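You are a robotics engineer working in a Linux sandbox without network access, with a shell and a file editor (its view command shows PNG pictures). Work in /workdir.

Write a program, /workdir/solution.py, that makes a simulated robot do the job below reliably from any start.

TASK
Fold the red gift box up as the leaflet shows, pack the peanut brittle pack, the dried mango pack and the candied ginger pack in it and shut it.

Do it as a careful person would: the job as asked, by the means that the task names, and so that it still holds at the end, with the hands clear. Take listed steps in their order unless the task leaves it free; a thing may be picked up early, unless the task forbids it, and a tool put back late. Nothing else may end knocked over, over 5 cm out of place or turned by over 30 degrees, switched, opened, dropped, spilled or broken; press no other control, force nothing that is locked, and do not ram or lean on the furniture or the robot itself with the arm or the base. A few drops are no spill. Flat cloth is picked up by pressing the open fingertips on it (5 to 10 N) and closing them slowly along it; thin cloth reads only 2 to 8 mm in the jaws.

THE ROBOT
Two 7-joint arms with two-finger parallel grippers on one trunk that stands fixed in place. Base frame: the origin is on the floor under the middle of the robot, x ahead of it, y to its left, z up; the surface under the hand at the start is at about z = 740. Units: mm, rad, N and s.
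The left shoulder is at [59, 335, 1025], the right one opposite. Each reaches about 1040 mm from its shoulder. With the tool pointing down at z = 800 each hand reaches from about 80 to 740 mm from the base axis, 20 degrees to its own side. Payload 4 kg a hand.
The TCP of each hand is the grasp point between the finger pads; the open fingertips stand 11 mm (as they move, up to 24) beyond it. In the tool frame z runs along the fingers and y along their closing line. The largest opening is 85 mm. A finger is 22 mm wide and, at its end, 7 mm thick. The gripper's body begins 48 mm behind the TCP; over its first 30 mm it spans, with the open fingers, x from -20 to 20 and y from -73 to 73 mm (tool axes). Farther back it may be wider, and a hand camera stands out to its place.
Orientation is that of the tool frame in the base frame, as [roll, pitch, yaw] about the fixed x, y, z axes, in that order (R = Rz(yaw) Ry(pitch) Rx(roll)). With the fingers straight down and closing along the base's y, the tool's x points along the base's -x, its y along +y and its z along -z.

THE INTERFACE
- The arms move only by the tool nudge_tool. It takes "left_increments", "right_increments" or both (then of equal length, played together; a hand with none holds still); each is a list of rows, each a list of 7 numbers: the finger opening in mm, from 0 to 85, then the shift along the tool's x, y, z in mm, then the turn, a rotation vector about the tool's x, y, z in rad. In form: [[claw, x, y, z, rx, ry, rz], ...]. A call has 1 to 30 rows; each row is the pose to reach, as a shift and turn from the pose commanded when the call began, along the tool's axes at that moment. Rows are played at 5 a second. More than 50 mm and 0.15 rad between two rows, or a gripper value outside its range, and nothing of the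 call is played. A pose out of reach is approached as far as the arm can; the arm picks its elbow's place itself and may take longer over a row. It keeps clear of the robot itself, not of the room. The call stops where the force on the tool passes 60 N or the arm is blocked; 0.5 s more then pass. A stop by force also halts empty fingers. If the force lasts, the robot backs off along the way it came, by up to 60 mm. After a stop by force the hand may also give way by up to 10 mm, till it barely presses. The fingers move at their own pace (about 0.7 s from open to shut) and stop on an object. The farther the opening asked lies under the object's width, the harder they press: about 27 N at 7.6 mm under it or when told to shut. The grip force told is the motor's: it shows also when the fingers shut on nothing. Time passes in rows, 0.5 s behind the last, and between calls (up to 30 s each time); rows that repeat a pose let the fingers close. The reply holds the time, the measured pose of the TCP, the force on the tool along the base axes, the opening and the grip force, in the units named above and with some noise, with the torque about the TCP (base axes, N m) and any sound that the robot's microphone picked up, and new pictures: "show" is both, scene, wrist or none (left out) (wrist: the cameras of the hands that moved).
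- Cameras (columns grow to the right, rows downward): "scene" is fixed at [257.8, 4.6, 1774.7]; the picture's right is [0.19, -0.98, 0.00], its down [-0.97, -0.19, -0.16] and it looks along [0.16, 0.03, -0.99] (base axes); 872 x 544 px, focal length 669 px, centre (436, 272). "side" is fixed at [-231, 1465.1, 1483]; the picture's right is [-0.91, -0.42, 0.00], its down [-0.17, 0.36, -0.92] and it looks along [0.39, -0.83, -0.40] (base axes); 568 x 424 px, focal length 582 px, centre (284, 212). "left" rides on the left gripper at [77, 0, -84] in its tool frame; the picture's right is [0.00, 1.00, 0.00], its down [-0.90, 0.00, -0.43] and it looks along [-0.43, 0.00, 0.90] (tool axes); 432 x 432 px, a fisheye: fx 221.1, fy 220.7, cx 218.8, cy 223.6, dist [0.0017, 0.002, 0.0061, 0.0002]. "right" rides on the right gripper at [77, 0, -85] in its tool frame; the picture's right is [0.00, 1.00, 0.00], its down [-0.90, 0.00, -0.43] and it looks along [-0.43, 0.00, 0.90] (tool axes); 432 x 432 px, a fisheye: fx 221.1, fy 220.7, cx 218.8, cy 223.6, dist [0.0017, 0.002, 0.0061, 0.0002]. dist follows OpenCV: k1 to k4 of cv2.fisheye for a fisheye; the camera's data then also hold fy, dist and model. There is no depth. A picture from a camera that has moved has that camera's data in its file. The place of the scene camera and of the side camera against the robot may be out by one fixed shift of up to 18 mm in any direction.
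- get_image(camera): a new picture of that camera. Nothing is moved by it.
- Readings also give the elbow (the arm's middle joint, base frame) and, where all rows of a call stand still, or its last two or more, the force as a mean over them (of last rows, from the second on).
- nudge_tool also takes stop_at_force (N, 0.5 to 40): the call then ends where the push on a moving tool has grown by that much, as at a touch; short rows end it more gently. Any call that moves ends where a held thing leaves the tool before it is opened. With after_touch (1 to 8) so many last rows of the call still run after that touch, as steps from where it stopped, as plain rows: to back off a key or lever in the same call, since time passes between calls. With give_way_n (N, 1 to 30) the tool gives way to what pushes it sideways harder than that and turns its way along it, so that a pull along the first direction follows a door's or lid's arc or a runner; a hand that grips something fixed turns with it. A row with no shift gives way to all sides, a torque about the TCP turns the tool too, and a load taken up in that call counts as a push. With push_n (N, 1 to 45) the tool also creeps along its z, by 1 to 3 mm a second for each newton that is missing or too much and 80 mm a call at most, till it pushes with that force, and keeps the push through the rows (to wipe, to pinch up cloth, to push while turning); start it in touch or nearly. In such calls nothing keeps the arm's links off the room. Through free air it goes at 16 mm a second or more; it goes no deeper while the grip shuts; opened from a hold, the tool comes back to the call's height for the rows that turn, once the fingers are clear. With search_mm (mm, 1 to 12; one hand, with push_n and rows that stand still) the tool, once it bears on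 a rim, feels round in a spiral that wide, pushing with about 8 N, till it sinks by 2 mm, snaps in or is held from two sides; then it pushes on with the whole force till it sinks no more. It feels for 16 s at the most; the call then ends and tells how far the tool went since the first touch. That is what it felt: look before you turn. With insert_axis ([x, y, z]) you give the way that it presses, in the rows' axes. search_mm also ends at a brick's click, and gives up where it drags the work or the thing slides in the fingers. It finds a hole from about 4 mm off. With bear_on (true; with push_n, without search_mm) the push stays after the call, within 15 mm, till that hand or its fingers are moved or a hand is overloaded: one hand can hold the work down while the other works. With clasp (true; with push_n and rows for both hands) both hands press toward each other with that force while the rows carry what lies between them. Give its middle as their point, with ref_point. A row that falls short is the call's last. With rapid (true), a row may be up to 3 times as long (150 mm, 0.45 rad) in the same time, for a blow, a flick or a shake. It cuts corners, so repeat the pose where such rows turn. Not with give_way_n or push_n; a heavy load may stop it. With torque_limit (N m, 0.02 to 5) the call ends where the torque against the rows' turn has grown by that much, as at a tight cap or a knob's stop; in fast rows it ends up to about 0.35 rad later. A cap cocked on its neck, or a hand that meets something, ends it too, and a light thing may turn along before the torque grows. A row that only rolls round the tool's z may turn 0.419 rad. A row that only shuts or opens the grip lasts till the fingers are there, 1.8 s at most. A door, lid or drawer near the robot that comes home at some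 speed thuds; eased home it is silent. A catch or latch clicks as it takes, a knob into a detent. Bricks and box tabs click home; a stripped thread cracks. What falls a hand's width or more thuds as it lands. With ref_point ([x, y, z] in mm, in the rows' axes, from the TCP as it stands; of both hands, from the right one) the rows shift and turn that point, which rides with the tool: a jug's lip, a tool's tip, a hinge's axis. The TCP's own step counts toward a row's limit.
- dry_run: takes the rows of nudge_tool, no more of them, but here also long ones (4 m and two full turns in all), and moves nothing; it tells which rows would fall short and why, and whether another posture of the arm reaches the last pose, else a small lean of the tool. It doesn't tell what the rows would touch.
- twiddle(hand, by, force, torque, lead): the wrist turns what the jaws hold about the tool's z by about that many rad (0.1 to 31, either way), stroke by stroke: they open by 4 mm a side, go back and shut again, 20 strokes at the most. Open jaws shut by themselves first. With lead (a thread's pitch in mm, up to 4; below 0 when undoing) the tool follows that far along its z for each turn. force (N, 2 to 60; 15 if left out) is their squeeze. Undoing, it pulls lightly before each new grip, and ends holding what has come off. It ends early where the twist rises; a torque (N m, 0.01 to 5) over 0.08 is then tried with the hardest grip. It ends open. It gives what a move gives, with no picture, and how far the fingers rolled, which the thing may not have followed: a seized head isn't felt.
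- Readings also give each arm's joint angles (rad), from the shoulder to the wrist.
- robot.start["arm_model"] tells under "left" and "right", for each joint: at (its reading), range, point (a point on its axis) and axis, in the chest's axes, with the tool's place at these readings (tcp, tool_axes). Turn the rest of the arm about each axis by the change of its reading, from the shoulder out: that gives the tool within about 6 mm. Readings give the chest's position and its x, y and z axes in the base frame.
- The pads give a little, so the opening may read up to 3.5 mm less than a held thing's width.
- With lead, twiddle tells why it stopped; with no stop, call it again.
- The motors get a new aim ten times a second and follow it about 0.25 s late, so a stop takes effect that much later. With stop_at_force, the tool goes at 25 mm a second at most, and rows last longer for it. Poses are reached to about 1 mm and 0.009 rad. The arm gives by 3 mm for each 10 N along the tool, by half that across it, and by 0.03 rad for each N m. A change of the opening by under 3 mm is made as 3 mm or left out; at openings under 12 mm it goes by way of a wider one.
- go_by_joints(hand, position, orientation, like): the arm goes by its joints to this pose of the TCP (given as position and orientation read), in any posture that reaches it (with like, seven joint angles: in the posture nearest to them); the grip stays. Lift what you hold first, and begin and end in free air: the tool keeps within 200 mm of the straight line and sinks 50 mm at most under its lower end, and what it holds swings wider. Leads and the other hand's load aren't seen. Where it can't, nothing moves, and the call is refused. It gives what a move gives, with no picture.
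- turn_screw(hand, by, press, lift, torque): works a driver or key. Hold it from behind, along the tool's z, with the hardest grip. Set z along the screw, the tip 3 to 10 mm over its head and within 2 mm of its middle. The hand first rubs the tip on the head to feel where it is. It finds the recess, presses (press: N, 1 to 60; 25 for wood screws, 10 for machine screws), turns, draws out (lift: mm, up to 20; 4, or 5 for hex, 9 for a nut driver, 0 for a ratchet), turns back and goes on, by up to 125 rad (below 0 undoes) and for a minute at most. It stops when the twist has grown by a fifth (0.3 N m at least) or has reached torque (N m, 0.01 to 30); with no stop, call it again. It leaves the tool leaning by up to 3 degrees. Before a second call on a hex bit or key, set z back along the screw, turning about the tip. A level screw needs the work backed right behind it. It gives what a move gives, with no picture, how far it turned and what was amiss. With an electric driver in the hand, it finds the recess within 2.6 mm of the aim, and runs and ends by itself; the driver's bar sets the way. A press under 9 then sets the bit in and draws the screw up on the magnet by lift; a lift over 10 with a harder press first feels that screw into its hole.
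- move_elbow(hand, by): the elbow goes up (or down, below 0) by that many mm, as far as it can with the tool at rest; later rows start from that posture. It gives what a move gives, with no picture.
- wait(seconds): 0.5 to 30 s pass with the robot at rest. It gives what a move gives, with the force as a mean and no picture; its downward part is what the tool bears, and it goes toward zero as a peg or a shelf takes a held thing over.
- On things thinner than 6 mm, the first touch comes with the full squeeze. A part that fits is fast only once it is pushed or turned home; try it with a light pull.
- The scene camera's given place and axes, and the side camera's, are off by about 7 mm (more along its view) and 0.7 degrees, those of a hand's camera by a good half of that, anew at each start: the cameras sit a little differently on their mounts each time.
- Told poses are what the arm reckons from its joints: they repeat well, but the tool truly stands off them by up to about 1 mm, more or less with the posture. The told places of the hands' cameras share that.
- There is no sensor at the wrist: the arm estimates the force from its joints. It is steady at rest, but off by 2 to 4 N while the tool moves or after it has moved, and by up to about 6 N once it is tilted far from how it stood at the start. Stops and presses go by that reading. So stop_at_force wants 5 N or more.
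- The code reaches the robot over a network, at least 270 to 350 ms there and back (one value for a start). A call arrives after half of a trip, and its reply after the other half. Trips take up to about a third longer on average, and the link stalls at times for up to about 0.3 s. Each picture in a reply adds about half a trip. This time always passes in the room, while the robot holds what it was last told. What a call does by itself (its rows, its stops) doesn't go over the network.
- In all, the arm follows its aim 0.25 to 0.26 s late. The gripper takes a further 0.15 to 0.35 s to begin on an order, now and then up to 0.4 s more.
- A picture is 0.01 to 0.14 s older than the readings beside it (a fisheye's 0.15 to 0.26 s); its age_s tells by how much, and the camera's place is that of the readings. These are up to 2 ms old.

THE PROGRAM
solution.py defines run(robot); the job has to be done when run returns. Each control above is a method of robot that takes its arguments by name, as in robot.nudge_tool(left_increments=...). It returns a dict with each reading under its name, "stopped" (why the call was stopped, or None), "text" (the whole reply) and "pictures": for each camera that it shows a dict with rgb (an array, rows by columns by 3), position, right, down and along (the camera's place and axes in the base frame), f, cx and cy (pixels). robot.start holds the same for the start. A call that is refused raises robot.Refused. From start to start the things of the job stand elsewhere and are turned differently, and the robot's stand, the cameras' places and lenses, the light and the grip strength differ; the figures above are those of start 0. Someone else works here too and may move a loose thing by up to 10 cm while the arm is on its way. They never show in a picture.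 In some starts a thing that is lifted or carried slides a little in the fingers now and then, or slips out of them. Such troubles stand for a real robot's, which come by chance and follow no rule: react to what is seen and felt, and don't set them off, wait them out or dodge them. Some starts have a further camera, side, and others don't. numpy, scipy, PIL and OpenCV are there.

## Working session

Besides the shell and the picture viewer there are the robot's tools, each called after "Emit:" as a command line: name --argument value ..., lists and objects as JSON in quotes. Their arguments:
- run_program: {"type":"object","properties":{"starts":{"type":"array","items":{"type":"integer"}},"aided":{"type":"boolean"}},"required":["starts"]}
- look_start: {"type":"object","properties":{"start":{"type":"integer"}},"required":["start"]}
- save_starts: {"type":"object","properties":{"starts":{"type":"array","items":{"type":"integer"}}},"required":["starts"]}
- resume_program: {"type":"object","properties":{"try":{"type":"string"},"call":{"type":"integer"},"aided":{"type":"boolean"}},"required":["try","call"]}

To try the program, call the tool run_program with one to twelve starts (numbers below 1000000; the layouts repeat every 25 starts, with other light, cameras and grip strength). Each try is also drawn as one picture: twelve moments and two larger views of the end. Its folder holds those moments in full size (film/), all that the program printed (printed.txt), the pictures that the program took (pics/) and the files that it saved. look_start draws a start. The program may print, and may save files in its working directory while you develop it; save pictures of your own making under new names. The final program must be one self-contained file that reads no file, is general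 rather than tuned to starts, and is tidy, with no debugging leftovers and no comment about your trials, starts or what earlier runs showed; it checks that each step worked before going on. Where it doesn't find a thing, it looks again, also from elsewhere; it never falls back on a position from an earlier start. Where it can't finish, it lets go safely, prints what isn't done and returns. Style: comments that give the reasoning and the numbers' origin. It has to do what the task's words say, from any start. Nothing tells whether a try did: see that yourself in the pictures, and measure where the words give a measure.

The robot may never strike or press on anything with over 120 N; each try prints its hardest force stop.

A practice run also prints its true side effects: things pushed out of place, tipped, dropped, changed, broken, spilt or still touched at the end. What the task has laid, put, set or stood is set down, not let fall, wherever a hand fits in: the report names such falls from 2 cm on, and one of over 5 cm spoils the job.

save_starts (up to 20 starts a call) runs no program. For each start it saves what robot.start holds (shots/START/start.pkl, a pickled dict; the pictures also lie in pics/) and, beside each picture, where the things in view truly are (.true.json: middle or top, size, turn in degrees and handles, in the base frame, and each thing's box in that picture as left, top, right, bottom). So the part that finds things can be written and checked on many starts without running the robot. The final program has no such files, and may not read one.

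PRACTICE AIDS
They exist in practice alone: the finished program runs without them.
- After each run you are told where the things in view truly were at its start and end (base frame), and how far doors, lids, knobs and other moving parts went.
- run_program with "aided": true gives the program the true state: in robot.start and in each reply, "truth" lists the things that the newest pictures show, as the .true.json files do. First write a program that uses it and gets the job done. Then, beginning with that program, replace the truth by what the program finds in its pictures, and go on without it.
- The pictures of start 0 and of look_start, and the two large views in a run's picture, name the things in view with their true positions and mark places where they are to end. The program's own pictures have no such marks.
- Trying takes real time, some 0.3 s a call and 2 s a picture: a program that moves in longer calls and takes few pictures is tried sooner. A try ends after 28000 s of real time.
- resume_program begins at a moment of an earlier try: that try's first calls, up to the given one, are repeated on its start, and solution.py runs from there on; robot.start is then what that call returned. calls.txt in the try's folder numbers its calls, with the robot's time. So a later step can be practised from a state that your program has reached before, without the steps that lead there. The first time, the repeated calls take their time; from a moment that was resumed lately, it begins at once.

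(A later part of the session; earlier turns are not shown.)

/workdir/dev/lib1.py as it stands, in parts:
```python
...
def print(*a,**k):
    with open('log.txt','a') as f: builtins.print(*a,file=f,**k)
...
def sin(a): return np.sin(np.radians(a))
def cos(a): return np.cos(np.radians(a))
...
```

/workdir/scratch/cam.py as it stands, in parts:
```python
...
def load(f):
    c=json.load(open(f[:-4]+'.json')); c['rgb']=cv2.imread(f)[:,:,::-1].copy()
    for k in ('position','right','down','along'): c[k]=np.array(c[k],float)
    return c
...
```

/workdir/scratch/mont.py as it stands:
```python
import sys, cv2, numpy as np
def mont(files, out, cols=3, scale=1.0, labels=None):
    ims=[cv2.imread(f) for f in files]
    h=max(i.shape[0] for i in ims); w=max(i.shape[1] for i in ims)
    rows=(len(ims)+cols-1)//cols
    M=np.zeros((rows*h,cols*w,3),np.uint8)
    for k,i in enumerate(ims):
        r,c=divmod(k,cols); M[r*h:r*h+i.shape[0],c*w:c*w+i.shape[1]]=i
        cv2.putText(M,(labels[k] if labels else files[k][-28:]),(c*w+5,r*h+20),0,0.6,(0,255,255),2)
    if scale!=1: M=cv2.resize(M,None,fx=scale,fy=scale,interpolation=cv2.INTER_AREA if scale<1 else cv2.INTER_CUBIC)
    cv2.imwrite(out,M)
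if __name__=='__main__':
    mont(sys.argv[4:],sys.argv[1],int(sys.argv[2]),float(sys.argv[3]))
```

```bash
cd /workdir; P=runs/010_start25/pics; python3 scratch/mont.py scratch/a.png 4 1.0 $P/004_left.png $P/006_left.png $P/009_left.png $P/011_left.png $P/018_left.png $P/022_left.png $P/027_left.png $P/032_left.png; ls runs/010_start25/film; cat shots/0/pics/*scene.true.json | head -c 5000
```

```text
00_0s.png
01_9s.png
02_14s.png
03_26s.png
04_34s.png
05_40s.png
06_51s.png
07_57s.png
08_64s.png
09_71s.png
10_84s.png
11_85s.png
{"time_s": 0.0, "things": [{"name": "red gift box", "centre": [404.0, 297.0, 741.0], "size": [183.0, 148.0, 3.0], "yaw": -175.0, "tilt": 0, "foot_top_z": [740.0, 743.0], "box": [216, 190, 327, 313]}, {"name": "peanut brittle pack", "centre": [481.0, -138.0, 758.0], "size": [105.0, 42.0, 20.0], "yaw": 163.0, "tilt": 0, "foot_top_z": [748.0, 768.0], "box": [525, 219, 580, 290]}, {"name": "red gift box inside", "top": [404.0, 295.0, 743.0], "size": [156.0, 111.0], "yaw": -175.0}, {"name": "dried mango pack", "centre": [459.0, -213.0, 758.0], "size": [105.0, 42.0, 20.0], "yaw": 163.0, "tilt": 0, "foot_top_z": [748.0, 768.0], "box": [570, 242, 625, 314]}, {"name": "candied ginger pack", "centre": [436.0, -288.0, 758.0], "size": [105.0, 42.0, 20.0], "yaw": 163.0, "tilt": 0, "foot_top_z": [748.0, 768.0], "box": [615, 266, 671, 338]}, {"name": "red gift box left back ear", "centre": [527.0, 209.0, 741.0], "handles": [[519.0, 188.0, 741.0]], "moves": "turns", "axis": [-1.0, -0.08, 0.0], "pivot": [525.0, 236.0, 741.0], "now": 0.0, "shut_open": [90.0, 0.0], "box": [325, 172, 362, 202]}, {"name": "red gift box left side", "centre": [519.0, 306.0, 741.0], "moves": "turns", "axis": [0.08, -1.0, 0.0], "pivot": [495.0, 304.0, 741.0], "now": 0.0, "shut_open":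 [90.0, 0.0], "box": [240, 163, 329, 199]}, {"name": "sweets board", "centre": [459.0, -213.0, 744.0], "size": [130.0, 220.0, 8.0], "yaw": 163.0, "tilt": 0, "foot_top_z": [740.0, 748.0], "box": [514, 212, 677, 349]}, {"name": "red gift box back wall", "centre": [412.0, 199.0, 741.0], "moves": "turns", "axis": [-1.0, -0.08, 0.0], "pivot": [410.0, 223.0, 741.0], "now": -0.0, "shut_open": [90.0, 0.0], "box": [309, 200, 357, 316]}, {"name": "red gift box left lid wing", "centre": [524.0, 112.0, 741.0], "handles": [[539.0, 102.0, 741.0]], "moves": "turns", "axis": [0.08, -1.0, 0.0], "pivot": [506.0, 113.0, 741.0], "now": 0.0, "shut_open": [90.0, 0.0], "box": [360, 185, 437, 215]}, {"name": "gift box leaflet", "centre": [726.0, 165.0, 873.0], "size": [420.0, 193.0, 265.0], "yaw": -91.0, "tilt": 0, "foot_top_z": [740.0, 1005.0], "box": [244, 0, 547, 158]}, {"name": "red gift box lid", "centre": [419.0, 106.0, 741.0], "moves": "turns", "axis": [-1.0, -0.08, 0.0], "pivot": [414.0, 175.0, 741.0], "now": -0.0, "shut_open": [90.0, 0.0], "box": [340, 205, 442, 325]}, {"name": "red gift box left front ear", "centre": [511.0, 406.0, 741.0], "handles": [[500.0, 428.0, 741.0]], "moves": "turns", "axis": [1.0, 0.08, 0.0], "pivot": [514.0, 377.0, 741.0], "now": -0.0, "shut_open": [90.0, 0.0], "box": [201, 168, 240, 184]}, {"name": "red gift box front wall", "centre": [396.0, 395.0, 741.0], "moves": "turns", "axis": [1.0, 0.08, 0.0], "pivot": [398.0, 371.0, 741.0], "now": -0.0, "shut_open": [90.0, 0.0], "box": [185, 185, 233, 302]}, {"name": "red gift box lid flap", "centre": [426.0, 18.0, 741.0], "handles": [[427.0, 6.0, 741.0]], "moves": "turns", "axis": [-1.0, -0.08, 0.0], "pivot": [424.0, 38.0, 741.0], "now": 0.0, "shut_open": [90.0, 0.0], "box": [428, 219, 465, 321]}, {"name": "red gift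 box right back ear", "centre": [297.0, 191.0, 741.0], "handles": [[302.0, 171.0, 741.0]], "moves": "turns", "axis": [-1.0, -0.08, 0.0], "pivot": [294.0, 217.0, 741.0], "now": 0.0, "shut_open": [90.0, 0.0], "box": [303, 314, 342, 344]}]}
```

View /workdir/scratch/a.png

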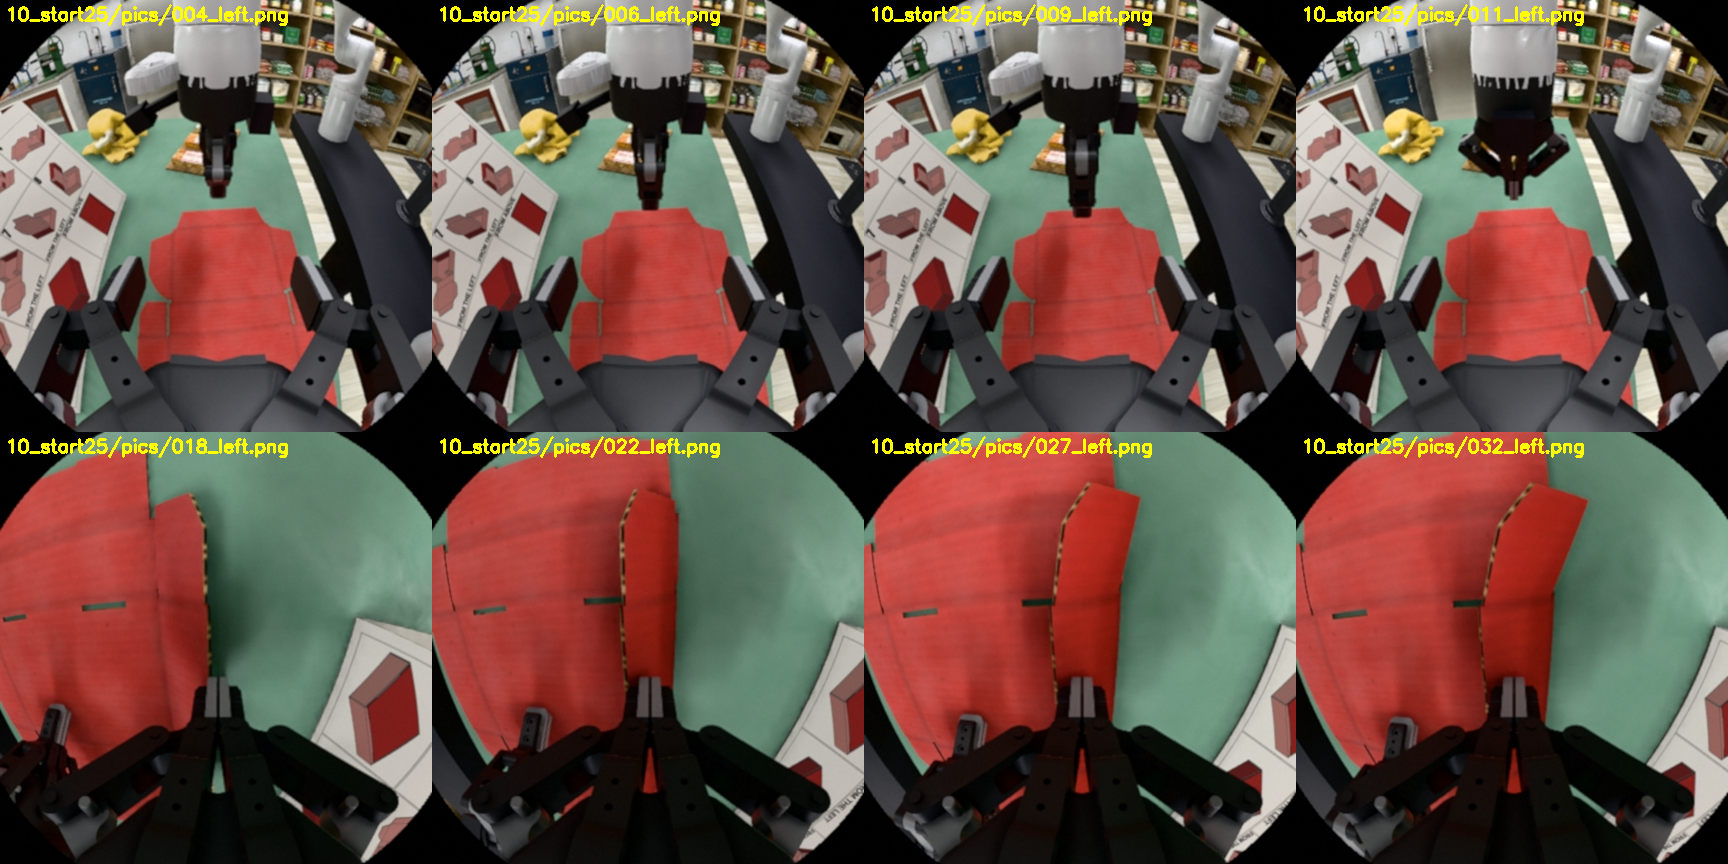

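```bash
cd /workdir; ls scratch; cat > scratch/lay.py <<'E'
import json,glob,numpy as np,pickle
for s in range(25):
    T={}
    for f in glob.glob(f'shots/{s}/pics/*.true.json'):
        for t in json.load(open(f))['things']: T[t['name']]=t
    b=T['red gift box']; bd=T.get('sweets board'); lf=T.get('gift box leaflet')
    def corners(t):
        a=np.radians(t['yaw']); R=np.array([[np.cos(a),-np.sin(a)],[np.sin(a),np.cos(a)]])
        return np.array(t['centre'][:2])+(np.array([[1,1],[1,-1],[-1,-1],[-1,1]])*np.array(t['size'][:2])/2)@R.T
    c=corners(bd); l=corners(lf); l=l[np.argsort(l[:,0])[:2]]; l=l[np.argsort(l[:,1])]
    k=c[c[:,1].argmax()]
    print(s,'box',b['centre'][:2],round((b['yaw']+360)%360-180),'board',bd['centre'][:2],round(bd['yaw']),'leftcorner',k.round(),'leaflet',l.round().tolist(),'side' if glob.glob(f'shots/{s}/pics/*side.png') else '')
E
python3 scratch/lay.py
```

```text
a.png
cam.py
m.png
mont.py
0 box [404.0, 297.0] 5 board [459.0, -213.0] 163 leftcorner [429. -89.] leaflet [[626.0, -43.0], [633.0, 377.0]] sideTraceback (most recent call last):
  File "/workdir/scratch/lay.py", line 10, in <module>
    c=corners(bd); l=corners(lf); l=l[np.argsort(l[:,0])[:2]]; l=l[np.argsort(l[:,1])]
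  File "/workdir/scratch/lay.py", line 8, in corners
    a=np.radians(t['yaw']); R=np.array([[np.cos(a),-np.sin(a)],[np.sin(a),np.cos(a)]])
                 ~^^^^^^^
TypeError: 'NoneType' object is not subscriptable
```

```bash
cd /workdir; sed -i 's/    c=corners(bd); l=corners(lf); /    if lf is None: lf=dict(centre=[0,0],size=[0,0],yaw=0)\n    if bd is None: bd=dict(centre=[0,0],size=[0,0],yaw=0)\n    c=corners(bd); l=corners(lf); /' scratch/lay.py; python3 scratch/lay.py
```

```text
0 box [404.0, 297.0] 5 board [459.0, -213.0] 163 leftcorner [429. -89.] leaflet [[626.0, -43.0], [633.0, 377.0]] side
1 box [509.0, 187.0] 21 board [0, 0] 0 leftcorner [0. 0.] leaflet [[0.0, 0.0], [0.0, 0.0]] side
2 box [337.0, 224.0] -176 board [363.0, -157.0] -113 leftcorner [287. -54.] leaflet [[514.0, 14.0], [651.0, 411.0]] side
3 box [492.0, 104.0] -1 board [539.0, -338.0] -119 leftcorner [ 474. -228.] leaflet [[0.0, 0.0], [0.0, 0.0]] side
4 box [354.0, 330.0] -179 board [329.0, -164.0] -50 leftcorner [371. -44.] leaflet [[507.0, -51.0], [630.0, 351.0]] side
5 box [461.0, 304.0] -1 board [508.0, -180.0] -159 leftcorner [529. -54.] leaflet [[694.0, -7.0], [614.0, 406.0]] side
6 box [449.0, 204.0] 13 board [416.0, -224.0] -103 leftcorner [ 323. -136.] leaflet [[0.0, 0.0], [0.0, 0.0]] side
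7 box [465.0, 237.0] -16 board [0, 0] 0 leftcorner [0. 0.] leaflet [[0.0, 0.0], [0.0, 0.0]] side
8 box [399.0, 265.0] -18 board [398.0, -219.0] 17 leftcorner [428. -95.] leaflet [[565.0, -69.0], [601.0, 350.0]] side
9 box [393.0, 239.0] -17 board [444.0, -217.0] -176 leftcorner [ 501. -103.] leaflet [[532.0, -111.0], [598.0, 304.0]] side
10 box [408.0, 193.0] 4 board [436.0, -269.0] 39 leftcorner [ 417. -143.] leaflet [[584.0, -93.0], [643.0, 323.0]] side
11 box [508.0, 188.0] 20 board [443.0, -239.0] 151 leftcorner [ 439. -111.] leaflet [[0.0, 0.0], [0.0, 0.0]] side
12 box [476.0, 207.0] -19 board [508.0, -257.0] 33 leftcorner [ 503. -129.] leaflet [[0.0, 0.0], [0.0, 0.0]] side
13 box [432.0, 92.0] -172 board [555.0, -404.0] -162 leftcorner [ 583. -279.] leaflet [[599.0, -180.0], [736.0, 217.0]] side
14 box [436.0, 214.0] -20 board [442.0, -201.0] -83 leftcorner [ 543. -123.] leaflet [[0.0, 0.0], [0.0, 0.0]] side
15 box [481.0, 146.0] 12 board [469.0, -330.0] -39 leftcorner [ 488. -204.] leaflet [[0.0, 0.0], [0.0, 0.0]] side
16 box [502.0, 254.0] 173 board [477.0, -202.0] -109 leftcorner [ 394. -105.] leaflet [[0.0, 0.0], [0.0, 0.0]] side
17 box [434.0, 312.0] -11 board [420.0, -138.0] 115 leftcorner [492. -33.] leaflet [[0.0, 0.0], [0.0, 0.0]] side
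18 box [389.0, 187.0] 1 board [337.0, -305.0] -107 leftcorner [ 251. -211.] leaflet [[590.0, -127.0], [554.0, 292.0]] side
19 box [492.0, 180.0] 3 board [513.0, -275.0] 83 leftcorner [ 412. -197.] leaflet [[0.0, 0.0], [0.0, 0.0]] side
20 box [345.0, 207.0] -9 board [322.0, -219.0] 83 leftcorner [ 221. -141.] leaflet [[0.0, 0.0], [0.0, 0.0]] side
21 box [612.0, 246.0] -2 board [576.0, -259.0] -175 leftcorner [ 631. -144.] leaflet [[0.0, 0.0], [0.0, 0.0]] side
22 box [378.0, 314.0] 33 board [409.0, -161.0] 42 leftcorner [384. -36.] leaflet [[591.0, -58.0], [635.0, 360.0]] side
23 box [348.0, 150.0] 16 board [0, 0] 0 leftcorner [0. 0.] leaflet [[555.0, -216.0], [649.0, 193.0]] side
24 box [452.0, 236.0] -16 board [413.0, -175.0] 74 leftcorner [325. -82.] leaflet [[618.0, -144.0], [625.0, 276.0]] side
```

```bash
cd /workdir; head -12 runs/010_start25/calls.txt | cut -c1-200
cat > dev/lib2.py <<'E'
import numpy as np, cv2, json, pickle, time, os, re, builtins
from scipy.spatial.transform import Rotation as Rot
np.set_printoptions(precision=1, suppress=True, linewidth=160)
def print(*a,**k):
    with open('log.txt','a') as f: builtins.print(*a,file=f,**k)
def startno():
    m=re.search(r'start(\d+)',os.getcwd())
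    return int(m.group(1)) if m else 0
HANDS=('left','right'); UP=np.array([0,0,1.])
def sin(a): return np.sin(np.radians(a))
def cos(a): return np.cos(np.radians(a))
def turn(axis,deg): return Rot.from_rotvec(np.array(axis,float)*np.radians(deg)).as_matrix()
def attitude(heading,lean):
    c,s=cos(heading),sin(heading)
    return turn([-lean[1],lean[0],0],1)@np.array([[c,s,0],[s,-c,0],[0,0,-1]])
SHORT={'left':'F','right':'N','side':'s','front':'f','back':'b','ear':'e','wall':'w','lid':'L','wing':'wg','flap':'fl','top':'t','inner':'i'}
class Rig:
    """pose vector: x y z heading leanx leany opening"""
    def __init__(s,robot):
        s.robot=robot; s.r=robot.start; s.n=0; s.truth={}; s.fresh={}
        s.cmd={h:s.meas(h,n) for h,n in (('left',-180),('right',180))}
        s.note(s.r)
    def note(s,r):
        if r.get('pictures'): s.fresh={}
        for t in r.get('truth',[]) or []:
            n=t['name'].replace('red gift box ',''); s.truth[n]=t; s.fresh[n]=t
    def meas(s,h,near=None):
        R=Rot.from_euler('xyz',s.r[h+'_orientation']).as_matrix(); up=-R[:,2]
        lean=up[:2]/max(np.hypot(*up[:2]),1e-9)*np.degrees(np.arccos(np.clip(up[2],-1,1)))
        x=turn([-lean[1],lean[0],0],-1)@R[:,0]; hd=np.degrees(np.arctan2(x[1],x[0]))
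        near=s.cmd[h][3] if near is None else near
        return np.array([*s.r[h+'_position'],near+(hd-near+180)%360-180,*lean,np.clip(s.r[h+'_opening'],0,85)])
    def force(s,h): return np.array(s.r[h+'_contact_force'],float)
    def path(s,h,way,step,spin):
        a=s.cmd[h]; out=[]
        for b in way:
            ang=abs(b[3]-a[3])+np.hypot(*(b[4:6]-a[4:6]))
            n=max(1,int(np.ceil(max(np.linalg.norm(b[:3]-a[:3])/step,ang/spin)-1e-6)))
            out+=[np.r_[(a+(b-a)*k/n)[:6],b[6]] for k in range(1,n+1)]; a=b
        return out
    def rows(s,h,P):
        a=s.cmd[h]; R=attitude(a[3],a[4:6])
        return [[float(b[6]),*map(float,R.T@(b[:3]-a[:3])),*map(float,Rot.from_matrix(R.T@attitude(b[3],b[4:6])).as_rotvec())] for b in P]
    def go(s,step=45,spin=8,show=None,left=None,right=None,**kw):
        paths={h:s.path(h,w,step,spin) for h,w in (('left',left),('right',right)) if w}
        n=max(len(p) for p in paths.values())
        paths={h:p+[p[-1]]*(n-len(p)) for h,p in paths.items()}
        i=0
        while i<n:
            j=min(n,i+30)
            while any(abs(P[j-1][3]-s.cmd[h][3])>160 for h,P in paths.items()): j-=1
            args={h+'_increments':s.rows(h,P[i:j]) for h,P in paths.items()}
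            if show and j>=n: args['show']=show
            s.r=s.robot.nudge_tool(**args,**kw); s.n+=1; s.note(s.r)
            extra=[l for l in s.r['text'].split('\n') if not l.startswith(('clock','left_','right_','chest','left joints','right joints','stopped','stops so far','truth'))]
            if extra: print('  TEXT',s.n,' | '.join(extra)[:200])
            for h,P in paths.items():
                s.cmd[h]=P[j-1].copy()
                if s.r['stopped'] or h+' hand out of reach' in s.r['text']:
                    s.cmd[h][:6]=s.meas(h)[:6]
                    if not s.r['stopped']: print('   joints',h,np.round(s.r[h+'_joint angles'],2).tolist())
            if s.r['stopped']:
                print('  STOP',s.n,s.r['stopped'][:75]); break
            i=j
        return s.r
    def move(s,h,way,**kw): return s.go(**{h:way},**kw)
    def pic(s,cam):
        r=s.robot.get_image(camera=cam); s.note(r); s.n+=1; return r['pictures'][cam]
    def angles(s):
        return ' '.join(''.join(SHORT.get(w,w) for w in k.split())+'=%.0f'%t['now'] for k,t in sorted(s.fresh.items()) if abs(t.get('now',0))>1.5)
def reach(opening): return np.interp(opening,[0,20,45,65,85],[24,23.5,21,17,11])
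class Box:
    def __init__(s,g): s.g=g; s.update()
    def update(s):
        T=s.g.fresh; b=s.g.truth['red gift box']; s.yaw=(b['yaw']+360)%360-180; s.o=np.array([*b['centre'][:2],740.])
        pts=[((0,0),b['centre'][:2])]
        for n,p in (('left side',(91.5,0)),('right side',(-91.5,0)),('front wall',(0,74.1)),('back wall',(0,-74.1))):
            if n in T: pts.append((p,T[n]['pivot'][:2]))
        if 'lid' in T and abs(T.get('back wall',{}).get('now',9))<1: pts.append(((0,-122.2),T['lid']['pivot'][:2]))
        if len(pts)>=4:
            A=np.array([p[0] for p in pts],float); Bq=np.array([p[1] for p in pts],float); a=A-A.mean(0); q=Bq-Bq.mean(0)
            s.yaw=np.degrees(np.arctan2((a[:,0]*q[:,1]-a[:,1]*q[:,0]).sum(),(a*q).sum()))
            s.o[:2]=Bq.mean(0)-turn(UP,s.yaw)[:2,:2]@A.mean(0)
        s.R=turn(UP,s.yaw)
    def at(s,p,heading,lean=(0,0),opening=0,toward=None,thick=0):
        """pose that puts the fingertips' middle at p; with toward, the tip of the jaw on that side (its pad, or thick behind it)"""
        off=np.array([0,0,reach(opening)])
        if toward is not None: off[1]=np.sign(attitude(heading,lean)[:2,1]@np.array(toward[:2],float))*(opening/2+thick)
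        lean=s.R[:2,:2]@np.array(lean,float); R=attitude(heading+s.yaw,lean)
        return np.r_[s.o+s.R@np.array(p,float)-R@off,heading+s.yaw,lean,opening]
    def err(s,h): return s.R.T@(s.g.meas(h)[:3]-s.g.cmd[h][:3])
    def F(s,h): return s.R.T@s.g.force(h)
    def look(s,tag,h,cams=None):
        fresh={}
        for c in cams or [h]: s.g.pic(c); fresh.update(s.g.fresh)
        s.g.fresh=fresh; b=s.g.truth['red gift box']
        print('%-12s c%d t%.0f'%(tag,s.g.n,s.g.r['clock']),'err',s.err(h),'F',s.F(h),'op%.0f'%s.g.meas(h)[6],'box',(s.R.T@(np.array(b['centre'])-s.o)).round(),b['yaw'],b['tilt'],s.g.angles())
def stages(robot,steps,resume=None):
    g=Rig(robot); B=Box(g) if not resume else Box.__new__(Box); B.g=g
    names=[f.__name__ for f in steps]; k=0
    if resume:
        d=pickle.load(open('/workdir/runs/%s/ck_%s.pkl'%resume,'rb')); g.cmd=d['cmd']; g.n=d['n']; g.truth=d['truth']; B.o,B.yaw,B.R=d['box']; k=names.index(resume[1])
    for f in steps[k:]:
        pickle.dump(dict(cmd=g.cmd,n=g.n,truth=g.truth,box=(B.o,B.yaw,B.R)),open('ck_%s.pkl'%f.__name__,'wb'))
        print('==',f.__name__,'after call',g.n,time.strftime('%H:%M:%S')); f(g,B)
    pickle.dump(dict(cmd=g.cmd,n=g.n,truth=g.truth,box=(B.o,B.yaw,B.R)),open('ck_end.pkl','wb'))
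    print('== end after call',g.n,time.strftime('%H:%M:%S'))
E
cat > dev/steps2.py <<'E'
PAD=8.0
def raised(g,h,z=880):
    p=g.cmd[h].copy(); p[2]=max(p[2],z); return p
def hold_way(B,h,x,y,lean=28,press=16):
    sg=1 if h=='left' else -1
    at=lambda dy,z:B.at((x,y+sg*dy,z+9*sin(lean)),0,(0,sg*lean))
    return [at(20,110),at(0,70),at(0,10)],[at(0.3*press,3-press)]*2
def let_go(g,B,h,away=40,z=880):
    sg=1 if h=='left' else -1
    a=g.cmd[h].copy(); a[2]+=22; a[:2]-=B.R[:2,1]*sg*4.8
    b=a.copy(); b[2]=z-30
    c=b.copy(); c[2]=z; c[:2]+=B.R[:2,1]*sg*away
    return [a,b,c]
def panel(B,hinge,out,heading,opening):
    hinge=np.array([*hinge,0.]); out=np.array([*out,0.])
    return lambda u,z:B.at(hinge+out*u+UP*z,heading,(0,0),opening,out)
def fold_edge(g,B,h,T,length,top,tag,pre=10,first=55):
    arc=lambda a,r,dz=0:T(r*cos(a),dz+r*sin(a))
    g.move(h,[T(length+8,6),T(length+8,-0.5),T(length+8,-0.5),arc(0,length-4,-1.5),arc(0,length-pre,-2.5),arc(0,length-pre,-2.5)]+[arc(a,length-pre,-2.5) for a in range(5,first+1,5)],step=12)
    B.look(tag+' lift',h)
    r=length-9
    face=lambda a:T(r*cos(a)+1.5*sin(a),1.5+r*sin(a)-1.5*cos(a))
    g.move(h,[T(length-4,length*0.7),T(length+8,length*0.5),T(length+8,4),T(length-2,4)]+[arc(a,r+d) for a,d in ((15,2),(25,1),(35,0),(45,0),(55,0),(65,0),(77,0),(90,0))]+[face(a) for a in np.linspace(100,top,6)]+[face(top)],step=14)
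    B.look(tag+' top',h)
    g.move(h,[face(a) for a in np.linspace(top,85,7)[1:]]+[T(18,r-4),T(20,75)],step=14)
    B.look(tag+' rest',h)
def far_side(g,B):
    a,b=hold_way(B,'right',-20,-30); T=panel(B,(91.5,25),(1,0),90,80)
    g.go(left=[B.at((90,60,220),0,opening=80),T(56,120),T(56,20)],right=[B.at((0,-200,220),0,(0,-28))]+a)
    g.go(right=b)
    fold_edge(g,B,'left',T,48.2,152,'far')
def near_side(g,B):
    a,b=hold_way(B,'left',20,30); T=panel(B,(-91.5,-25),(-1,0),-90,80)
    g.go(right=let_go(g,B,'right',60),left=[B.at((60,60,120),0,(0,28))]*2+a)
    g.go(left=b,right=[T(56,120),T(56,20)])
    B.look('hold','left',['scene']); B.update(); T=panel(B,(-91.5,-25),(-1,0),-90,80)
    fold_edge(g,B,'right',T,48.2,152,'near')
def fold_ear(g,B,h,sx,sy,top,r=44,z=10):
    lean=(-sx*6,sy*12); hd=90*sy
    def ear(a):
        n=np.array([sx*cos(a),sy*sin(a),0]); d=np.array([-sx*sin(a),sy*cos(a),0])
        return B.at(np.array([sx*92.5,sy*70.8,z])+d*r+n*(1.5+9*abs(cos(a))+11*abs(sin(a))),hd,lean)
    out=lambda z:B.at((sx*135,sy*114,z),hd,lean)
    g.move(h,[out(90)])
    g.move(h,[out(z)]+[ear(a) for a in np.linspace(0,top,13)]+[ear(top)],step=25); B.look('ear top',h)
    up=ear(55); up[2]+=75
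    g.move(h,[ear(a) for a in np.linspace(top,55,8)]+[up],step=30); B.look('ear rest',h)
def back_ears(g,B):
    for sx in (-1,1): fold_ear(g,B,'right',sx,-1,145)
def front_ears(g,B):
    a,b=hold_way(B,'right',0,-25)
    g.go(left=let_go(g,B,'left',70),right=[B.at((40,-110,120),0,(0,-28))]*2+a)
    g.go(right=b,left=[B.at((135,114,100),90,(-6,12))])
    B.look('hold','right',['scene']); B.update()
    for sx in (1,-1): fold_ear(g,B,'left',sx,1,145)
def chain(alpha,phi,r,skin=1.5):
    """point (y,z) on the inner wall's outer face, r from its crease"""
    d=lambda a:np.array([cos(a),sin(a)])
    return np.array([74.1,1.5])+48.1*d(alpha)+7*d(alpha+phi/2)+r*d(alpha+phi)+skin*d(alpha+phi-90)
def front_lift(g,B):
    h='left'; op=40
    T=lambda y,z,lean=0:B.at((0,y,z),0,(0,lean),op,(0,-1),PAD)
    g.move(h,[T(184,80),T(184,20)])
    L=50; arc=lambda a,r,dz=0:T(125.5+r*cos(a),dz+r*sin(a)); pre=7
    g.move(h,[T(184,6),T(184,-0.5),T(184,-0.5),arc(0,L-3,-1.5),arc(0,L-pre,-2.5)]+[arc(a,L-pre,-2.5) for a in range(5,16,5)],step=12); B.look('lift15',h,[h,'right'])
    g.move(h,[arc(a,L-pre,-2.5) for a in range(20,56,5)],step=12); B.look('lift55',h,[h,'right'])
    g.move(h,[T(172,35),T(184,25),T(184,4)],step=14); B.look('rest',h,[h,'right'])
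def front_over(g,B):
    h='left'; op=40
    T=lambda y,z,lean=0:B.at((0,y,z),0,(0,lean),op,(0,-1),PAD)
    g.move(h,[T(174,4),T(170,10),T(165,18),T(158,27),T(149,37),T(138,48),T(126,60,4)],step=14); B.look('curl',h,[h,'right'])
    g.move(h,[T(*chain(a,p,32),l) for a,p,l in ((45,50,8),(55,52,12),(66,55,16),(78,58,20),(88,62,24))],step=14); B.look('up',h,[h,'right'])
    g.move(h,[T(*chain(a,p,32),l) for a,p,l in ((90,75,25),(90,90,25))],step=14); B.look('over',h,[h,'right'])
E
cat > dev/e4.py <<'E'
def run(robot):
    stages(robot,[far_side,near_side,back_ears,front_ears,front_lift,front_over])
E
cat dev/lib2.py dev/steps2.py dev/e4.py > solution.py; python3 -c "import solution"
```

```text
1 4.7 s nudge_tool
2 8.7 s nudge_tool
3 9.0 s get_image
4 11.5 s nudge_tool
5 11.8 s get_image
6 14.3 s nudge_tool
7 14.6 s get_image
8 18.8 s nudge_tool
9 19.1 s get_image
10 25.6 s nudge_tool
11 27.8 s nudge_tool
12 29.1 s nudge_tool
```

Emit:
run_program --starts '[3]' --aided true

```text
start 3: the program ran to its end; ended at 129 s after 60 calls; force stops 0; side effects: gift box is still touched; picture: runs/011_start3/film.png
truly, at the start (base frame, mm): red gift box middle [492.0, 104.0, 741.0], turned 179.0 degrees; peanut brittle pack middle [470.0, -300.0, 758.0], turned -119.0 degrees; red gift box inside top [492.0, 102.0, 743.0], turned 179.0 degrees; dried mango pack middle [539.0, -338.0, 758.0], turned -119.0 degrees; candied ginger pack middle [607.0, -376.0, 758.0], turned -119.0 degrees; sweets board middle [539.0, -338.0, 744.0], turned -119.0 degrees; red gift box lid flap middle [486.0, -175.0, 741.0], turned to 0.0 degrees (shut 90.0, open 0.0); red gift box left lid wing middle [593.0, -92.0, 741.0], turned to 0.0 degrees (shut 90.0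, open 0.0); red gift box lid middle [488.0, -87.0, 741.0], turned to -0.0 degrees (shut 90.0, open 0.0); red gift box right side middle [377.0, 107.0, 741.0], turned to 0.0 degrees (shut 90.0, open 0.0); red gift box back wall middle [490.0, 6.0, 741.0], turned to -0.0 degrees (shut 90.0, open 0.0); red gift box front wall middle [495.0, 202.0, 741.0], turned to -0.0 degrees (shut 90.0, open 0.0); red gift box right back ear middle [375.0, 9.0, 741.0], turned to 0.0 degrees (shut 90.0, open 0.0); red gift box right front ear middle [379.0, 207.0, 741.0], turned to -0.0 degrees (shut 90.0, open 0.0); red gift box wall top middle [495.0, 230.0, 741.0], turned to -0.0 degrees (shut 90.0, open 0.0); red gift box right lid wing middle [383.0, -88.0, 741.0], turned to 0.0 degrees (shut 90.0, open 0.0)
truly, at the end (base frame, mm): red gift box middle [494.0, 105.0, 741.0], turned -179.0 degrees; peanut brittle pack middle [470.0, -300.0, 758.0], turned -119.0 degrees; red gift box inside top [494.0, 103.0, 743.0], turned -179.0 degrees; dried mango pack middle [539.0, -338.0, 758.0], turned -119.0 degrees; candied ginger pack middle [607.0, -376.0, 758.0], turned -119.0 degrees; red gift box back wall middle [495.0, 7.0, 741.0], turned to 0.0 degrees (shut 90.0, open 0.0); red gift box front wall middle [492.0, 203.0, 742.0], turned to 0.1 degrees (shut 90.0, open 0.0); red gift box wall top middle [492.0, 231.0, 742.0], turned to -0.2 degrees (shut 90.0, open 0.0); red gift box inner wall middle [492.0, 258.0, 742.0], turned to -0.0 degrees (shut 90.0, open 0.0); red gift box right side middle [378.0, 104.0, 742.0], turned to 0.1 degrees (shut 90.0, open 0.0); red gift box left side middle [609.0, 106.0, 742.0], turned to 0.0 degrees (shut 90.0, open 0.0); red gift box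 right back ear middle [379.0, 6.0, 742.0], turned to 0.0 degrees (shut 90.0, open 0.0); red gift box right front ear middle [377.0, 204.0, 742.0], turned to 0.0 degrees (shut 90.0, open 0.0); red gift box left back ear middle [610.0, 9.0, 742.0], turned to 0.0 degrees (shut 90.0, open 0.0); red gift box left front ear middle [608.0, 206.0, 742.0], turned to 0.0 degrees (shut 90.0, open 0.0); red gift box lid middle [496.0, -86.0, 742.0], turned to -0.0 degrees (shut 90.0, open 0.0)
truly, parts that move: red gift box lid flap turns from 90 (shut) to 0 (open) degrees: 0 at the start, 0 to 0 on the way, 0 at the end; red gift box left lid wing turns from 90 (shut) to 0 (open) degrees: 0 at the start, 0 to 0 on the way, 0 at the end; red gift box lid turns from 90 (shut) to 0 (open) degrees: -0 at the start, -0 to -0 on the way, -0 at the end; red gift box right side turns from 90 (shut) to 0 (open) degrees: 0 at the start, 0 to 0.1 on the way, 0.1 at the end; red gift box back wall turns from 90 (shut) to 0 (open) degrees: -0 at the start, -0 to -0 on the way, 0 at the end; red gift box front wall turns from 90 (shut) to 0 (open) degrees: -0 at the start, -0 to 3.3 on the way, 0.1 at the end; red gift box right back ear turns from 90 (shut) to 0 (open) degrees: 0 at the start, 0 to 0 on the way, 0 at the end; red gift box right front ear turns from 90 (shut) to 0 (open) degrees: -0 at the start, -0 to -0 on the way, 0 at the end
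```

```bash
cd /workdir; cat $(ls -d runs/* | tail -1)/log.txt
```

```text
== far_side after call 0 18:19:59
far lift     c5 t15 err [ 0.1 -0.3  0.9] F [-0.3 -0.9 -1.7] op80 box [-2.  1.  1.] 180.0 0 
far top      c7 t21 err [-0.4 -0.2  0.2] F [ 0.2 -0.1  1.4] op79 box [-2.  1.  1.] 180.0 0 
far rest     c9 t24 err [-0.2 -0.4  0.4] F [ 0.6  0.9 -1.3] op79 box [-2.  1.  1.] 180.0 0 
== near_side after call 9 18:20:52
hold         c12 t34 err [ 0.2 -2.4 11.9] F [-4.2  0.  23.9] op0 box [-2. -0.  1.] 180.0 0 
near lift    c14 t39 err [-0.6 -0.3  0.2] F [ 2.1 -0.5  0.1] op80 box [4. 1. 1.] -180.0 0 
near top     c16 t45 err [-0.4  0.  -0. ] F [ 1.2 -1.6  0.1] op80 box [4. 1. 1.] -180.0 0 
near rest    c18 t49 err [-0.4 -0.3  0.9] F [ 3.  -0.7 -0.2] op80 box [4. 1. 1.] -180.0 0 
== back_ears after call 18 18:21:48
ear top      c21 t57 err [-0.   0.3  0.5] F [ 2.6 -2.1 -0.2] op0 box [4. 1. 1.] -180.0 0 
ear rest     c23 t60 err [-0.5  0.1  0.1] F [ 2.  -1.3  1. ] op0 box [4. 1. 1.] -180.0 0 
ear top      c26 t68 err [-0.7  0.2 -0.4] F [ 0.6 -1.1  0.1] op0 box [4. 1. 1.] -180.0 0 
ear rest     c28 t71 err [-0.3  0.7  0.3] F [ 1.9 -1.2  0.9] op0 box [4. 1. 1.] -180.0 0 
== front_ears after call 28 18:22:44
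hold         c31 t80 err [ 0.5  3.1 12. ] F [-3.1 -2.4 21.7] op0 box [3. 1. 1.] -180.0 0 
ear top      c34 t86 err [ 0.1 -0.1  0.4] F [-0.6  0.5 -1.1] op0 box [ 0. -0.  1.] -180.0 0 
ear rest     c36 t91 err [-0.4 -0.1  0.3] F [-0.4  0.6 -1.7] op0 box [ 0. -0.  1.] -179.0 0 
ear top      c39 t98 err [ 0.2 -0.1 -0.4] F [ 0.1  0.4 -0.7] op0 box [ 0. -0.  1.] -179.0 0 
ear rest     c41 t102 err [ 0.2  0.4 -0.2] F [ 0.3  0.3 -2.3] op0 box [ 0. -0.  1.] -179.0 0 
== front_lift after call 41 18:23:58
lift15       c45 t109 err [ 0.6  1.3 -0.5] F [ 1.   2.9 -3.3] op40 box [ 0. -0.  1.] -179.0 0 fw=3 wt=2
lift55       c48 t113 err [0.3 0.4 0.3] F [ 0.1 -0.  -1.5] op40 box [ 0. -0.  1.] -179.0 0 
rest         c51 t116 err [-0.2  1.   0.4] F [-0.5 -0.3 -0.9] op40 box [ 0. -0.  1.] -179.0 0 
== front_over after call 51 18:24:40
curl         c54 t121 err [-0.8 -0.2 -0.6] F [0.8 1.3 0.2] op40 box [ 0. -0.  1.] -179.0 0 
up           c57 t125 err [ 0.4 -0.1  0.1] F [ 0.   2.1 -0.9] op40 box [ 0. -0.  1.] -179.0 0 
over         c60 t128 err [-0.3 -0.   0.5] F [ 0.4  0.7 -0.8] op40 box [ 1. -0.  1.] -179.0 0 
== end after call 60 18:25:10
```

```bash
cd /workdir; cat > dev/e5.py <<'E'
def trials(g,B):
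    v=startno()//25
    a,b=hold_way(B,'right',-20,-30,press=24)
    g.go(left=[B.at((120,60,220),0),B.at((150,25,120),90)],right=[B.at((0,-200,220),0,(0,-28))]+a)
    g.go(right=b); B.look('hold','right',['left'])
    h='left'
    for op,thick,sd,lean,hd in [[(0,8,-1,0,90),(80,0,1,0,90)],[(40,8,-1,0,90),(0,8,-1,5,90)],[(0,8,-1,-5,90),(30,0,1,0,90)]][v]:
        for pre in (4,8,13):
            B.update()
            T=lambda u,z:B.at((91.5+u,25,z),hd,(lean,0),op,(sd,0),thick)
            g.move(h,[T(56,20),T(56,6),T(56,-1),T(56,-1),T(48.2-pre/2,-1.5),T(48.2-pre,-2),T(48.2-pre,-2),T(48.2-pre,-2)],step=15)
            e,F=B.err(h),B.F(h)
            g.move(h,[T(48.2-pre,z) for z in (0,2,4,6,8,9,9)])
            print('op',op,'sd',sd,'lean',lean,'pre',pre,'err',e,'F',F,end=' '); B.look('',h)
            g.move(h,[T(50,9),T(56,20)])
def run(robot):
    stages(robot,[trials])
E
cat dev/lib2.py dev/steps2.py dev/e5.py > solution.py; cat > scratch/last.sh <<'E'
#!/bin/bash
n=$(ls /workdir/runs | tail -1 | cut -d_ -f1); for d in /workdir/runs/${n}_*; do echo "# $d"; cat $d/log.txt; done
E
chmod +x scratch/last.sh
```

```text
(no output)
```

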